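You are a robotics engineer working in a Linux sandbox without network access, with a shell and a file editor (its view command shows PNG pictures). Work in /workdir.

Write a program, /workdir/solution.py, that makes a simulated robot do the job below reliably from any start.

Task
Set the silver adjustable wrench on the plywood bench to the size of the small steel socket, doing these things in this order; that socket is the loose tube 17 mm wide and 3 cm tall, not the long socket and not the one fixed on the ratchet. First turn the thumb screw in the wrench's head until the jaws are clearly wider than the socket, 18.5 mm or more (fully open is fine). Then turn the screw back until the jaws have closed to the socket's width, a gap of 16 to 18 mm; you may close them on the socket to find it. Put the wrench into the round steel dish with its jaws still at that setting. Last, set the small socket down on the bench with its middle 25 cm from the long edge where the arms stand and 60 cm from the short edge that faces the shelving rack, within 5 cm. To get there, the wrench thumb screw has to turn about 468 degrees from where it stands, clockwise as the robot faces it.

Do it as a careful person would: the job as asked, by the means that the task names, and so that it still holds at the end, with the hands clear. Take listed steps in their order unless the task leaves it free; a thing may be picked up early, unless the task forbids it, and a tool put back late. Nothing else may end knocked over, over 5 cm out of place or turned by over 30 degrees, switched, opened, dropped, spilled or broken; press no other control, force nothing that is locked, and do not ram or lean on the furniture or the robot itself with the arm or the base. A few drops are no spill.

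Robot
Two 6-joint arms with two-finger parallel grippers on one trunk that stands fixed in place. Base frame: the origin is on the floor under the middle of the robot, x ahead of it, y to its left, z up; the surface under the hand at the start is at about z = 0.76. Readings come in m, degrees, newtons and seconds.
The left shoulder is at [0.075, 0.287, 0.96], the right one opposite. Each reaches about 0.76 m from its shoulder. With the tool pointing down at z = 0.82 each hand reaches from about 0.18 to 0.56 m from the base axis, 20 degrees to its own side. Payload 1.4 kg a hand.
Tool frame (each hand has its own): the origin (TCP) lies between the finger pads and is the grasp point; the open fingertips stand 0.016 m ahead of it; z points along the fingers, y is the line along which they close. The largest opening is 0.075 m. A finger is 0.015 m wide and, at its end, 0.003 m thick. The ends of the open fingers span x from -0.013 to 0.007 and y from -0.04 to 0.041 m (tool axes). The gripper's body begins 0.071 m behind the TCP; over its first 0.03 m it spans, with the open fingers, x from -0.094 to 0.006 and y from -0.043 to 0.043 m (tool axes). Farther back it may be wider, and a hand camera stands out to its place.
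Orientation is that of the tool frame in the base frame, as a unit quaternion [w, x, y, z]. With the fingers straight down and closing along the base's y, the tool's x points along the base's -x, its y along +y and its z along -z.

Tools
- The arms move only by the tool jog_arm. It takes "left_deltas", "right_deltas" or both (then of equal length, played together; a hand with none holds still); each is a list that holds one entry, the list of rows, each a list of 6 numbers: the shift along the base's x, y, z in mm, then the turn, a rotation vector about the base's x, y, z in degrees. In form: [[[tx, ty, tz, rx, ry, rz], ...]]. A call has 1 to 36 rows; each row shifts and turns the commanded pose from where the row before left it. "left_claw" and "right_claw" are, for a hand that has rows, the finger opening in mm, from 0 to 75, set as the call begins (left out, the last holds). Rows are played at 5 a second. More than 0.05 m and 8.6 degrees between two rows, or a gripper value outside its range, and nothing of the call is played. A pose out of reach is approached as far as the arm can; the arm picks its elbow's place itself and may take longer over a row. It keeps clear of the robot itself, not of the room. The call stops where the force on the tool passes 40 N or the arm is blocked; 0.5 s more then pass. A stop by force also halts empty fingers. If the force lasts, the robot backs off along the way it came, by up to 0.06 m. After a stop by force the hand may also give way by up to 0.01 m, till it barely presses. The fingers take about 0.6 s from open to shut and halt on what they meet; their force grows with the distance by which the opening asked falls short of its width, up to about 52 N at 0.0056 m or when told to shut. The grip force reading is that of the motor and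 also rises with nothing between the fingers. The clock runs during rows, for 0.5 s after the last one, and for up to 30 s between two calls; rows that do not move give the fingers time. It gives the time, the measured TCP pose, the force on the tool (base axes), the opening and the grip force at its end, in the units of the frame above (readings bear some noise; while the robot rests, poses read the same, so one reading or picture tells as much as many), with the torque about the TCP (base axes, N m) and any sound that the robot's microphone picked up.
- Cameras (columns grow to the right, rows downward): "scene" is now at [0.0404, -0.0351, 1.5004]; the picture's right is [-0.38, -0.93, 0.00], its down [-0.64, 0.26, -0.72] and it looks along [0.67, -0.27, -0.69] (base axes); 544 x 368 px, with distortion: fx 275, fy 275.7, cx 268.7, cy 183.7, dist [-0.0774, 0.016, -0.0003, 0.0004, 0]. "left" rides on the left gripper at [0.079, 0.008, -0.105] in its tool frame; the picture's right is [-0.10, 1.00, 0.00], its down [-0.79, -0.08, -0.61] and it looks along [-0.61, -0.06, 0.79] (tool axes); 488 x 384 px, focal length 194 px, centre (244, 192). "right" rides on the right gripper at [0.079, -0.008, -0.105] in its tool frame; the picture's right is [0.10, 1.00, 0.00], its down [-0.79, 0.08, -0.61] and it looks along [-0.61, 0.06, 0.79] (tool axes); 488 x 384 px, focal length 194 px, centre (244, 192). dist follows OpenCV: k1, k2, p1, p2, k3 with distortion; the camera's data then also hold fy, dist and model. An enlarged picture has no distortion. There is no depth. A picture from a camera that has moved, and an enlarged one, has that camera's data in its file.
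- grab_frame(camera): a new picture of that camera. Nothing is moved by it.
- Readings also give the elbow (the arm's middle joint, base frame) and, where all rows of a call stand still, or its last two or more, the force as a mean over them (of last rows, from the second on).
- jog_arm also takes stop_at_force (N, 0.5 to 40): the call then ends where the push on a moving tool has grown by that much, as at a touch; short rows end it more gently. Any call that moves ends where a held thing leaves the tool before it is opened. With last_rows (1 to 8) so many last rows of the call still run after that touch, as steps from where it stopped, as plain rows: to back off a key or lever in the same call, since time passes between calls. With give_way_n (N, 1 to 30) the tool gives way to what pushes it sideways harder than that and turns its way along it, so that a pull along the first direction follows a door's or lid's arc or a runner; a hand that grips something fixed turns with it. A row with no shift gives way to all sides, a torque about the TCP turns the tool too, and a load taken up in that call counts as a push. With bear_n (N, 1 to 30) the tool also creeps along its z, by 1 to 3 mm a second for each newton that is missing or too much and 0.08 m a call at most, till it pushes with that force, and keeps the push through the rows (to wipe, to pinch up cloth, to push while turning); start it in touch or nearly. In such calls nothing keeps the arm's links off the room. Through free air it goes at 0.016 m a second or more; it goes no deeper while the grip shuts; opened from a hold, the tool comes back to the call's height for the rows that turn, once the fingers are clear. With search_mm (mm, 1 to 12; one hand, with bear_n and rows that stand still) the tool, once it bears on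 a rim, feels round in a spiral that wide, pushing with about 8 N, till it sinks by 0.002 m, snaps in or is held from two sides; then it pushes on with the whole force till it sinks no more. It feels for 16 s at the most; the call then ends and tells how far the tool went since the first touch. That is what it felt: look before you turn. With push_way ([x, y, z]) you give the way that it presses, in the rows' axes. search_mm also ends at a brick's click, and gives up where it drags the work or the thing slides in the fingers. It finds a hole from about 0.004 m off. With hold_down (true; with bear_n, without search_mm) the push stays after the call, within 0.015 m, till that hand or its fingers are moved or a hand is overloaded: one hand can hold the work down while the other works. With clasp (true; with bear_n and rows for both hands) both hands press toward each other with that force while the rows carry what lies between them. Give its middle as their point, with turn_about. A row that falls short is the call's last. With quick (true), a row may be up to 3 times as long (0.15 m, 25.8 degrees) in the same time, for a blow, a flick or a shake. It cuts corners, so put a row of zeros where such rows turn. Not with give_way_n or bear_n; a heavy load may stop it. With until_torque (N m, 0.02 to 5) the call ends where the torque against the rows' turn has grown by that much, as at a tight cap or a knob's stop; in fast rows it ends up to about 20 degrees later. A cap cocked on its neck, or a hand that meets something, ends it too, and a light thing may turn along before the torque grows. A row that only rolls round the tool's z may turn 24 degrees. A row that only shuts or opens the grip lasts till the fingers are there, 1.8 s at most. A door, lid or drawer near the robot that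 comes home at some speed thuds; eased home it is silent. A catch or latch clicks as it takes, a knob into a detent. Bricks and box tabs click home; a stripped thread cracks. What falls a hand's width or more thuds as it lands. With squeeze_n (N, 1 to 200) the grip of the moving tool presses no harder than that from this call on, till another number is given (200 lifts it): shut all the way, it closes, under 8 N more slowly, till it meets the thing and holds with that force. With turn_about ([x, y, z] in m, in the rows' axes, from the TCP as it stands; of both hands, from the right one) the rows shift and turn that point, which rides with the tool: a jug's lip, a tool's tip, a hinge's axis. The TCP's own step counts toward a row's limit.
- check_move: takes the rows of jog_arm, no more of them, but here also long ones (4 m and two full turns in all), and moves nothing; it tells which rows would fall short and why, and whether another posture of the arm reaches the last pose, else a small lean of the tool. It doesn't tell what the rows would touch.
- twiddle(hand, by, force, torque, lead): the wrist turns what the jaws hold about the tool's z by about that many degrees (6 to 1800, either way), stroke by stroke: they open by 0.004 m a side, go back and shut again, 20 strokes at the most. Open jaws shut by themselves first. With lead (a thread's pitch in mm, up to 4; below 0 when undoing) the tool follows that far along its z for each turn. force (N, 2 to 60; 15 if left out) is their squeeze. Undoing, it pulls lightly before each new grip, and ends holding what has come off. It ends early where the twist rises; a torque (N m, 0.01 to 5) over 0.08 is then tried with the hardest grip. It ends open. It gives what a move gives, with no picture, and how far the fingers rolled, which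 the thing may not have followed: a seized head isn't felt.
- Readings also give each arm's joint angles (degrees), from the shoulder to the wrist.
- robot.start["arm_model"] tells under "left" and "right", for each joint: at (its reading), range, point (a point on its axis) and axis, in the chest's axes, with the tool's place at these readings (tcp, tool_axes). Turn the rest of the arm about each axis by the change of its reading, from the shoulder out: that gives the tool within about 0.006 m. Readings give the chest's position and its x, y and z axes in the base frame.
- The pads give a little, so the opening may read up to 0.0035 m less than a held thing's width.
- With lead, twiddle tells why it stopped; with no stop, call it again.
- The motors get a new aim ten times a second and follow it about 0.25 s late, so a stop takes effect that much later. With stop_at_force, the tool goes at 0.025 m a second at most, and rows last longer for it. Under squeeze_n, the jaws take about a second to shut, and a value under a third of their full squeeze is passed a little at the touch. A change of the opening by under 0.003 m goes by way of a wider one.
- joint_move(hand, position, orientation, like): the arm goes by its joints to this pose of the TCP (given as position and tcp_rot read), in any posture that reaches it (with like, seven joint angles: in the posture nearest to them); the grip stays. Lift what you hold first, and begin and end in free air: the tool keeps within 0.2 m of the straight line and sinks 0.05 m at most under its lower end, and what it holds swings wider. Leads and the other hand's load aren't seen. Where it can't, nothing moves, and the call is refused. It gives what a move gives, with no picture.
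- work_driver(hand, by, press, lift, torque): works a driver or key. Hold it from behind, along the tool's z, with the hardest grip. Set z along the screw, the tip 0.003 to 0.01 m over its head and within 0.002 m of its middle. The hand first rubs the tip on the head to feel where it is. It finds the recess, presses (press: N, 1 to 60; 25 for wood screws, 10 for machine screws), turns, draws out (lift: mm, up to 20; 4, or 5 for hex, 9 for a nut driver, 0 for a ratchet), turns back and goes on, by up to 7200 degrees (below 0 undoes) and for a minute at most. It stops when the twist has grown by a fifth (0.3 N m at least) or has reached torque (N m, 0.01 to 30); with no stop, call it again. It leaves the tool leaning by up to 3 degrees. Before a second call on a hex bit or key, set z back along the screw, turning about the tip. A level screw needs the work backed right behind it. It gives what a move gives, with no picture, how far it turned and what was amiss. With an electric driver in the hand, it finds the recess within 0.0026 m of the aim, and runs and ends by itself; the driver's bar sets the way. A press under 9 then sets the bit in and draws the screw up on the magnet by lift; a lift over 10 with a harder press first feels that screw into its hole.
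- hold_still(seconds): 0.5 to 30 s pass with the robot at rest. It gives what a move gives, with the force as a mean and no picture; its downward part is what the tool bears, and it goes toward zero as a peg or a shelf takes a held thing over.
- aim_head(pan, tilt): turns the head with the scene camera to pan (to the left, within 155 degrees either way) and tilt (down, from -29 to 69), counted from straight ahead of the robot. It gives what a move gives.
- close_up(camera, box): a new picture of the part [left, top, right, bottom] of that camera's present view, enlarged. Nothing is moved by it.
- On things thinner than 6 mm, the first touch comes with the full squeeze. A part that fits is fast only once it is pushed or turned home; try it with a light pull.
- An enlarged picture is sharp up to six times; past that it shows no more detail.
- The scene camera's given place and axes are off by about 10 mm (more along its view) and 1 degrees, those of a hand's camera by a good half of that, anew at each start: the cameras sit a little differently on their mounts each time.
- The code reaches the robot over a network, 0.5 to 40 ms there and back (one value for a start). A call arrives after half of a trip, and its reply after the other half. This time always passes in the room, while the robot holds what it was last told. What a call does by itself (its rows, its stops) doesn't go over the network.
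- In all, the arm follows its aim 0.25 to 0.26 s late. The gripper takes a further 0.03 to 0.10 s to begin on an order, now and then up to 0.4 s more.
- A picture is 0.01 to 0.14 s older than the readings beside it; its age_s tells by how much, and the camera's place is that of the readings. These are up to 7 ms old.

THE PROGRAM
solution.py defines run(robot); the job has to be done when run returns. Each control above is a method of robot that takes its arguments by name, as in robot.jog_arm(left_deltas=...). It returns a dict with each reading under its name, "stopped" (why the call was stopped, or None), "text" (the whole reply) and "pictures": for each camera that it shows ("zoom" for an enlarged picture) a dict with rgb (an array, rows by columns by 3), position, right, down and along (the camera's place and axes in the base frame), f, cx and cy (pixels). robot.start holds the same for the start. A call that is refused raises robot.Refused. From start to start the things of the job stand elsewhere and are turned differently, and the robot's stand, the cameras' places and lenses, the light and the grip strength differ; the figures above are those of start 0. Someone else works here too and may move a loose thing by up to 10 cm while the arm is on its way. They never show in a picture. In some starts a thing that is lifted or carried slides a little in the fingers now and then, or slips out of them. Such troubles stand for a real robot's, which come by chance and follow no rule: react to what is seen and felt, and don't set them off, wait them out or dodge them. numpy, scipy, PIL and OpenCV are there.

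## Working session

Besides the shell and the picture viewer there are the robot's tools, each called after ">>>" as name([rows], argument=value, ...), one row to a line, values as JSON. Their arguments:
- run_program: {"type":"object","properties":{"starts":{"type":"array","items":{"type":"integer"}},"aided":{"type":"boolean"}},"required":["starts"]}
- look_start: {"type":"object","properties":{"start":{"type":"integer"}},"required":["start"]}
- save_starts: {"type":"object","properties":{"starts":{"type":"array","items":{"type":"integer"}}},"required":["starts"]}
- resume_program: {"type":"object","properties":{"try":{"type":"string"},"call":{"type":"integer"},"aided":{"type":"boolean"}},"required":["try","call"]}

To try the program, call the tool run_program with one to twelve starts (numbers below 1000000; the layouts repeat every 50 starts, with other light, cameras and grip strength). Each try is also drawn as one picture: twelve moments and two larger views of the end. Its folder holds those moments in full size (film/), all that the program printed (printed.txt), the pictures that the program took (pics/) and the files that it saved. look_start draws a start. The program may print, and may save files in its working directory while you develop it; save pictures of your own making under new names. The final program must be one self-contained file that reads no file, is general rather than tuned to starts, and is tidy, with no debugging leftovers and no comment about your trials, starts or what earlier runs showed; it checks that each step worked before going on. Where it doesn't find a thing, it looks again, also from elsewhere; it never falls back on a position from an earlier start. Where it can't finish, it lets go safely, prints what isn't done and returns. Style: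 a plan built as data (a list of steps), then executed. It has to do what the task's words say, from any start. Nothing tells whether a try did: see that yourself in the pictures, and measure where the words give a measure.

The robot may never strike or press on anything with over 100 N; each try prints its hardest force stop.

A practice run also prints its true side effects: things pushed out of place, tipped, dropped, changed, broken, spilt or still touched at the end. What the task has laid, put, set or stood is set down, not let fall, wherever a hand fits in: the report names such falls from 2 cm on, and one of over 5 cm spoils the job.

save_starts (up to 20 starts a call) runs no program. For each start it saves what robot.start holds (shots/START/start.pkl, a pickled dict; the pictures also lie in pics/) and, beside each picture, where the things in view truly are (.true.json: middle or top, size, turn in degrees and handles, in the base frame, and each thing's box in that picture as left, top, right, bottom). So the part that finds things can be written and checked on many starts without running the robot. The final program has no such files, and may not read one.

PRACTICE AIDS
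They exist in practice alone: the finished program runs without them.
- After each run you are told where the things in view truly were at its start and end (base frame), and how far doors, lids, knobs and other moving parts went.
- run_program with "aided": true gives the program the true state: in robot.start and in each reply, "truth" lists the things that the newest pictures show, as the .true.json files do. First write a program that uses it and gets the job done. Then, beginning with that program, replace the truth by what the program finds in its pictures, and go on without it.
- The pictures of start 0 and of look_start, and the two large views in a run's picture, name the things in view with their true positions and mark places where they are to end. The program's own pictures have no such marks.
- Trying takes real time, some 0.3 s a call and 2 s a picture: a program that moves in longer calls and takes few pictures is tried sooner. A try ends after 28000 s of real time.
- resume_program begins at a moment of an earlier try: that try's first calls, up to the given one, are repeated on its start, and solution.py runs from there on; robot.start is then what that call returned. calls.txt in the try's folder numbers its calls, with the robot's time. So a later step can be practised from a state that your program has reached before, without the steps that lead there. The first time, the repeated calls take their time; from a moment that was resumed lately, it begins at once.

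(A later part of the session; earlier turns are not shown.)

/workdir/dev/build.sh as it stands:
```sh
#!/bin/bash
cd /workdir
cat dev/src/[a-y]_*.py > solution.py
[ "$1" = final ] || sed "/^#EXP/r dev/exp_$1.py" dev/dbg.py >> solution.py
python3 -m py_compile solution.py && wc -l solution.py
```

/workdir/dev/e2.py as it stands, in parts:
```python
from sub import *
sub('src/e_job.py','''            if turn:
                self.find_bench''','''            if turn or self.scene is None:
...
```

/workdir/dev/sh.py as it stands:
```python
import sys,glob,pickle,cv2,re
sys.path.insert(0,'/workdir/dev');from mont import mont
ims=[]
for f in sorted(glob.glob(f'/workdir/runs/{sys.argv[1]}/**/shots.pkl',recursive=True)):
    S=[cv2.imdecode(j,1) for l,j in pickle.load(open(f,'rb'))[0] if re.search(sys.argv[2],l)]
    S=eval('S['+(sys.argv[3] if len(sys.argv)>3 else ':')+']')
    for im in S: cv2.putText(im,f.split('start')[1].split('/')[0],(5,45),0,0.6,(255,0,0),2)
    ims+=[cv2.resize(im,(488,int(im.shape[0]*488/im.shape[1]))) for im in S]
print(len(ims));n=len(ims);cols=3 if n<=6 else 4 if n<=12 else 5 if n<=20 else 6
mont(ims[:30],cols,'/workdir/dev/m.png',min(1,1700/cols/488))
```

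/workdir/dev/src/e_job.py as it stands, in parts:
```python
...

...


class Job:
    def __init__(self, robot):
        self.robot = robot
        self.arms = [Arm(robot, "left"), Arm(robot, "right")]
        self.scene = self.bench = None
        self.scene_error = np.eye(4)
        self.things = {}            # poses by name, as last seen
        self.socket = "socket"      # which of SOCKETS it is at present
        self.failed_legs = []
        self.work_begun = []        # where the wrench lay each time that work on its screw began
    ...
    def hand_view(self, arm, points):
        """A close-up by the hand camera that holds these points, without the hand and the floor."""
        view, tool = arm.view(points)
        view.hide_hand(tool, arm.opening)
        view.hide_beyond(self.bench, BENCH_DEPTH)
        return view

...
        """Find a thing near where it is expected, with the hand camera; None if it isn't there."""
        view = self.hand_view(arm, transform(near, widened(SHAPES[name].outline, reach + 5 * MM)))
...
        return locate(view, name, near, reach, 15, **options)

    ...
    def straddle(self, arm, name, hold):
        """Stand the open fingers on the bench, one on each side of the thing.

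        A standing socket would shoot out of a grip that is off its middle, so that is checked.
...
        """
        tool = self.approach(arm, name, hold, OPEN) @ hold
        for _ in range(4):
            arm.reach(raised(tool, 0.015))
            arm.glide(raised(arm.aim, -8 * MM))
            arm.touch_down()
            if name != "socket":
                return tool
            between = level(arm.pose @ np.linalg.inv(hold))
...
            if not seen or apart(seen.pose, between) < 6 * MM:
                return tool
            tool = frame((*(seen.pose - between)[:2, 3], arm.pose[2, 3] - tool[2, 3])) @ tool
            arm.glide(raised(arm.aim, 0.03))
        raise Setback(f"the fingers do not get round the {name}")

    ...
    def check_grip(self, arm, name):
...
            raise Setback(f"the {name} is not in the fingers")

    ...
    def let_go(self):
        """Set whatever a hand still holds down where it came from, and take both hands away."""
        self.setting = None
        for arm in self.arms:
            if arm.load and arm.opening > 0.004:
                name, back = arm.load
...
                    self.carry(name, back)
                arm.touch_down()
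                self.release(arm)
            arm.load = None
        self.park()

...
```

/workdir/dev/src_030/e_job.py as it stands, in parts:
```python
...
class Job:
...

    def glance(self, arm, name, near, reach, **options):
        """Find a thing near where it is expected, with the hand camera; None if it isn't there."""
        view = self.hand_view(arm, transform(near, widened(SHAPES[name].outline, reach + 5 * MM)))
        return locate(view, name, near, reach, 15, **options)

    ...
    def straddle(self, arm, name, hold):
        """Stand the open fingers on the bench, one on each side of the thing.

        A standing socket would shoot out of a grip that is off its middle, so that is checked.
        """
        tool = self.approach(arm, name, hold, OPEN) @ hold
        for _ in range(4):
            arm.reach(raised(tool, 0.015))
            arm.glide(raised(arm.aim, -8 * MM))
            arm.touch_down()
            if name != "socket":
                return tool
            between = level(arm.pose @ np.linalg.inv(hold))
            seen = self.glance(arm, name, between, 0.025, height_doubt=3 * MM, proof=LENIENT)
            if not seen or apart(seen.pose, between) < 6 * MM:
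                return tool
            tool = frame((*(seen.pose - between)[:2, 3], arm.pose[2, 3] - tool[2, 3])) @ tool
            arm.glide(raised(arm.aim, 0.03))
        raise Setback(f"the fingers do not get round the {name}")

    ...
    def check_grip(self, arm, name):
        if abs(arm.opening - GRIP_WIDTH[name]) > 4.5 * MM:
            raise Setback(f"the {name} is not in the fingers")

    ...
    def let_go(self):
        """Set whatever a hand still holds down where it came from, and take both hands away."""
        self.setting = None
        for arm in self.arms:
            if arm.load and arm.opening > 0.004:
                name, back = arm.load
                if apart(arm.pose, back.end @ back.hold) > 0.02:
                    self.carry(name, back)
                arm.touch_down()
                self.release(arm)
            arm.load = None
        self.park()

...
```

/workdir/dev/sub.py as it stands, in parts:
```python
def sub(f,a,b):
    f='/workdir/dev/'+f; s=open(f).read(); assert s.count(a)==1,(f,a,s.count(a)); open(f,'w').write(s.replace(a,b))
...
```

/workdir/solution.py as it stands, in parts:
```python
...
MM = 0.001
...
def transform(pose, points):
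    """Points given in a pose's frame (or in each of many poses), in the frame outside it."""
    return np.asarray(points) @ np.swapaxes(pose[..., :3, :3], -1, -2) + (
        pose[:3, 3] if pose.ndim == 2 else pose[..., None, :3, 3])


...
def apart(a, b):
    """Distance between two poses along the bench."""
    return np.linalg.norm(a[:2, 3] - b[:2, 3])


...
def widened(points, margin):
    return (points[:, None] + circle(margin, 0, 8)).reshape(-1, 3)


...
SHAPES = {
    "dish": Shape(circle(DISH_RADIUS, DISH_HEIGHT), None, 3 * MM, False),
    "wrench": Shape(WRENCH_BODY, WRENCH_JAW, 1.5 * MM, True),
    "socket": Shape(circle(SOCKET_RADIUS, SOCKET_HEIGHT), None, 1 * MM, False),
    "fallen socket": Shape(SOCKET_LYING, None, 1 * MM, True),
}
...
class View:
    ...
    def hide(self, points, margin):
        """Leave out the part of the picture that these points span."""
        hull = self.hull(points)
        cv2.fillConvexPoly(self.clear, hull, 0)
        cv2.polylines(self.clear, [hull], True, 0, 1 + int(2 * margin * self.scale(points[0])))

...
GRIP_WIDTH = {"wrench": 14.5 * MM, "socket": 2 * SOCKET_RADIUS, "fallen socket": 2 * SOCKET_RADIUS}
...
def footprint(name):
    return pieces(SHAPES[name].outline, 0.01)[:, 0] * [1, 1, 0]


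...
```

```bash
cd /workdir; cmp <(cat dev/src_030/[a-y]_*.py) solution.py && diff -rq dev/src dev/src_030 && echo "source unchanged"; cat > dev/e6.py <<'E'
from sub import *
f='src/e_job.py'
sub(f,'''    def glance(self, arm, name, near, reach, **options):
        """Find a thing near where it is expected, with the hand camera; None if it isn't there."""
        view = self.hand_view(arm, transform(near, widened(SHAPES[name].outline, reach + 5 * MM)))
''','''    def glance(self, arm, name, near, reach, without=(), **options):
        """Find a thing near where it is expected, with the hand camera; None if it isn't there."""
        view = self.hand_view(arm, transform(near, widened(SHAPES[name].outline, reach + 5 * MM)))
        for other in without:
            view.hide(transform(self.things[other], np.r_[footprint(other), SHAPES[other].outline]), 5 * MM)
''')
sub(f,'''        A standing socket would shoot out of a grip that is off its middle, so that is checked.
''','''        A standing socket would shoot out of a grip that is off its middle, so that is checked.
        From so low, the shadow under the dish looks like a socket's rim; it is left out.
''')
sub(f,'self.glance(arm, name, between, 0.025, height_doubt','self.glance(arm, name, between, 0.025, ["dish"], height_doubt')
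sub(f,'''        if abs(arm.opening - GRIP_WIDTH[name]) > 4.5 * MM:
''','''        if not grips(arm, name):
''')
sub(f,'''                if apart(arm.pose, back.end @ back.hold) > 0.02:''','''                if grips(arm, name) and apart(arm.pose, back.end @ back.hold) > 0.02:''')
sub(f,'''class Job:
''','''def grips(arm, name):
    return abs(arm.opening - GRIP_WIDTH[name]) < 4.5 * MM


class Job:
''')
E
cd dev; python e6.py; cd ..; bash dev/build.sh final; awk 'length>109' solution.py; diff dev/final_031.py solution.py; bash dev/build.sh
```

```text
source unchanged
1183 solution.py
742a743,746
> def grips(arm, name):
>     return abs(arm.opening - GRIP_WIDTH[name]) < 4.5 * MM
> 
> 
852c856
<     def glance(self, arm, name, near, reach, **options):
---
>     def glance(self, arm, name, near, reach, without=(), **options):
854a859,860
>         for other in without:
>             view.hide(transform(self.things[other], np.r_[footprint(other), SHAPES[other].outline]), 5 * MM)
908a915
>         From so low, the shadow under the dish looks like a socket's rim; it is left out.
918c925
<             seen = self.glance(arm, name, between, 0.025, height_doubt=3 * MM, proof=LENIENT)
---
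>             seen = self.glance(arm, name, between, 0.025, ["dish"], height_doubt=3 * MM, proof=LENIENT)
937c944
<         if abs(arm.opening - GRIP_WIDTH[name]) > 4.5 * MM:
---
>         if not grips(arm, name):
996c1003
<                 if apart(arm.pose, back.end @ back.hold) > 0.02:
---
>                 if grips(arm, name) and apart(arm.pose, back.end @ back.hold) > 0.02:
1330 solution.py
```

>>> run_program(starts=[701,425,751,720], aided=true)

```text
start 701: the program ran to its end; ended at 351 s after 310 calls; force stops 0; side effects: none; picture: runs/035_start701/film.png
truly, at the start (base frame, m): adjustable wrench middle [0.425, 0.044, 0.765], turned -17.0 degrees; steel parts dish middle [0.593, -0.191, 0.781], turned 61.0 degrees; small 7/16 inch socket middle [0.546, -0.075, 0.774], turned 24.0 degrees; plywood bench top top [0.559, 0.078, 0.76], turned -45.0 degrees
truly, at the end (base frame, m): adjustable wrench middle [0.613, -0.183, 0.794], turned -160.0 degrees; steel parts dish middle [0.593, -0.191, 0.781], turned 61.0 degrees; small 7/16 inch socket middle [0.458, 0.176, 0.774], turned 112.0 degrees; plywood bench top top [0.559, 0.078, 0.76], turned -45.0 degrees; short 5/8 inch socket middle [0.484, 0.636, 0.802], turned -45.0 degrees; deep 9/16 inch socket middle [0.53, 0.603, 0.792], turned -33.0 degrees; ratchet wrench middle [0.49, 0.706, 0.771], turned 85.0 degrees
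truly, parts that move: wrench thumb screw turns from 0 (shut) to 2276 (open) degrees: 1657.1 at the start, 1657 to 2135.7 on the way, 1834.3 at the end; wrench sliding jaw slides from 0 (shut) to 22 (open) mm: 15.7 at the start, 15.6 to 20.2 on the way, 17.3 at the end; pipe repair clamp sprung half turns from 0 (shut) to 60 (open) degrees: 16.4 at the start, 16.4 to 16.4 on the way, 16.4 at the end
351 Done.

start 425: the program ran to its end; ended at 290 s after 251 calls; force stops 0; side effects: none; picture: runs/035_start425/film.png
truly, at the start (base frame, m): wrench thumb screw middle [0.377, 0.009, 0.765], turned to 1657.1 degrees (shut 0.0, open 2276.0); adjustable wrench middle [0.36, 0.044, 0.765], turned -65.0 degrees; steel parts dish middle [0.427, -0.269, 0.781], turned 85.0 degrees; small 7/16 inch socket middle [0.391, -0.155, 0.774], turned -143.0 degrees; plywood bench top top [0.45, 0.01, 0.76], turned -90.0 degrees; wrench sliding jaw middle [0.395, -0.003, 0.766], slid to 0.0157 (shut 0.0, open 0.022)
truly, at the end (base frame, m): wrench thumb screw middle [0.407, -0.272, 0.785], turned to 1805.1 degrees (shut 0.0, open 2276.0); adjustable wrench middle [0.445, -0.272, 0.794], turned 179.0 degrees; steel parts dish middle [0.427, -0.269, 0.781], turned 85.0 degrees; small 7/16 inch socket middle [0.466, 0.172, 0.774], turned -71.0 degrees; plywood bench top top [0.45, 0.01, 0.76], turned -90.0 degrees; wrench sliding jaw middle [0.39, -0.284, 0.781], slid to 0.017 (shut 0.0, open 0.022)
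truly, parts that move: wrench thumb screw turns from 0 (shut) to 2276 (open) degrees: 1657.1 at the start, 1657 to 2130.6 on the way, 1805.1 at the end; wrench sliding jaw slides from 0 (shut) to 22 (open) mm: 15.7 at the start, 15.6 to 20.1 on the way, 17 at the end; hose connector release collar slides from 0 (shut) to 4 (open) mm: -0 at the start, -0 to -0 on the way, -0 at the end; pipe repair clamp sprung half turns from 0 (shut) to 60 (open) degrees: 16.4 at the start, 16.4 to 16.4 on the way, 16.4 at the end
290 Done.

start 751: the program ran to its end; ended at 368 s after 333 calls; force stops 0; side effects: none; picture: runs/035_start751/film.png
truly, at the start (base frame, m): adjustable wrench middle [0.425, 0.044, 0.765], turned -17.0 degrees; steel parts dish middle [0.593, -0.191, 0.781], turned 61.0 degrees; small 7/16 inch socket middle [0.546, -0.075, 0.774], turned 24.0 degrees; plywood bench top top [0.559, 0.078, 0.76], turned -45.0 degrees
truly, at the end (base frame, m): adjustable wrench middle [0.621, -0.183, 0.795], turned -161.0 degrees; steel parts dish middle [0.593, -0.191, 0.781], turned 61.0 degrees; small 7/16 inch socket middle [0.465, 0.191, 0.774], turned -7.0 degrees; plywood bench top top [0.559, 0.078, 0.76], turned -45.0 degrees; short 5/8 inch socket middle [0.484, 0.636, 0.802], turned -45.0 degrees; deep 9/16 inch socket middle [0.53, 0.603, 0.792], turned -33.0 degrees; ratchet wrench middle [0.49, 0.706, 0.771], turned 85.0 degrees
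truly, parts that move: wrench thumb screw turns from 0 (shut) to 2276 (open) degrees: 1657.1 at the start, 1657.1 to 2160.4 on the way, 1812.1 at the end; wrench sliding jaw slides from 0 (shut) to 22 (open) mm: 15.7 at the start, 15.6 to 20.4 on the way, 17.1 at the end; pipe repair clamp sprung half turns from 0 (shut) to 60 (open) degrees: 16.4 at the start, 16.4 to 16.4 on the way, 16.4 at the end
368 Done.

start 720: the program ran to its end; ended at 312 s after 277 calls; force stops 0; side effects: none; picture: runs/035_start720/film.png
truly, at the start (base frame, m): adjustable wrench middle [0.408, 0.163, 0.765], turned -109.0 degrees; steel parts dish middle [0.588, -0.061, 0.781], turned 104.0 degrees; small 7/16 inch socket middle [0.547, 0.057, 0.774], turned 132.0 degrees; plywood bench top top [0.55, 0.06, 0.76], turned -90.0 degrees; wrench sliding jaw middle [0.4, 0.106, 0.766], slid to 0.0157 (shut 0.0, open 0.022)
truly, at the end (base frame, m): adjustable wrench middle [0.619, -0.053, 0.796], turned -158.0 degrees; steel parts dish middle [0.588, -0.061, 0.781], turned 104.0 degrees; small 7/16 inch socket middle [0.567, 0.221, 0.774], turned 132.0 degrees; plywood bench top top [0.55, 0.06, 0.76], turned -90.0 degrees
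truly, parts that move: wrench sliding jaw slides from 0 (shut) to 22 (open) mm: 15.7 at the start, 15.6 to 20.3 on the way, 17.2 at the end; wrench thumb screw turns from 0 (shut) to 2276 (open) degrees: 1657.1 at the start, 1657 to 2153.4 on the way, 1817.2 at the end; hose connector release collar slides from 0 (shut) to 4 (open) mm: -0 at the start, -0 to -0 on the way, -0 at the end; red supply valve lever turns from 0 (shut) to 90 (open) degrees: 0 at the start, 0 to 0 on the way, 0 at the end; pipe repair clamp sprung half turns from 0 (shut) to 60 (open) degrees: 16.4 at the start, 16.4 to 16.4 on the way, 16.4 at the end
311 Done.
```

```bash
cd /workdir; bash dev/build.sh final; grep -H -E "straddle|PRINT|>>" runs/035_*/log.txt | sed 's/runs.035_//; s/.log.txt//' | cut -c1-130; python dev/sh.py '035_*' straddle
```

```text
1183 solution.py
start425: 261.8 #228 straddle socket NOT FOUND 0.69 0.12
start425: 289.9 #251 PRINT Done.
start701: 317.9 #280 straddle socket NOT FOUND 0.00 0.00
start701: 350.9 #310 PRINT Done.
start720: 276.7 #242 straddle socket 1.00 0.83 [550.7  57.4 757.8] err [ 3.7  0.4 -2.2] 
start720: 276.7 #242    straddle off [-8.8  1.6 -3.6]
start720: 285.3 #254 straddle socket 1.00 0.88 [548.3  54.6 758.1] err [ 1.3 -2.4 -1.9] 
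start720: 285.3 #254    straddle off [-3.  -2.6 -3.6]
start720: 311.4 #277 PRINT Done.
start751: 337.5 #308 straddle socket NOT FOUND 0.06 0.00
start751: 368.3 #333 PRINT Done.
5
```

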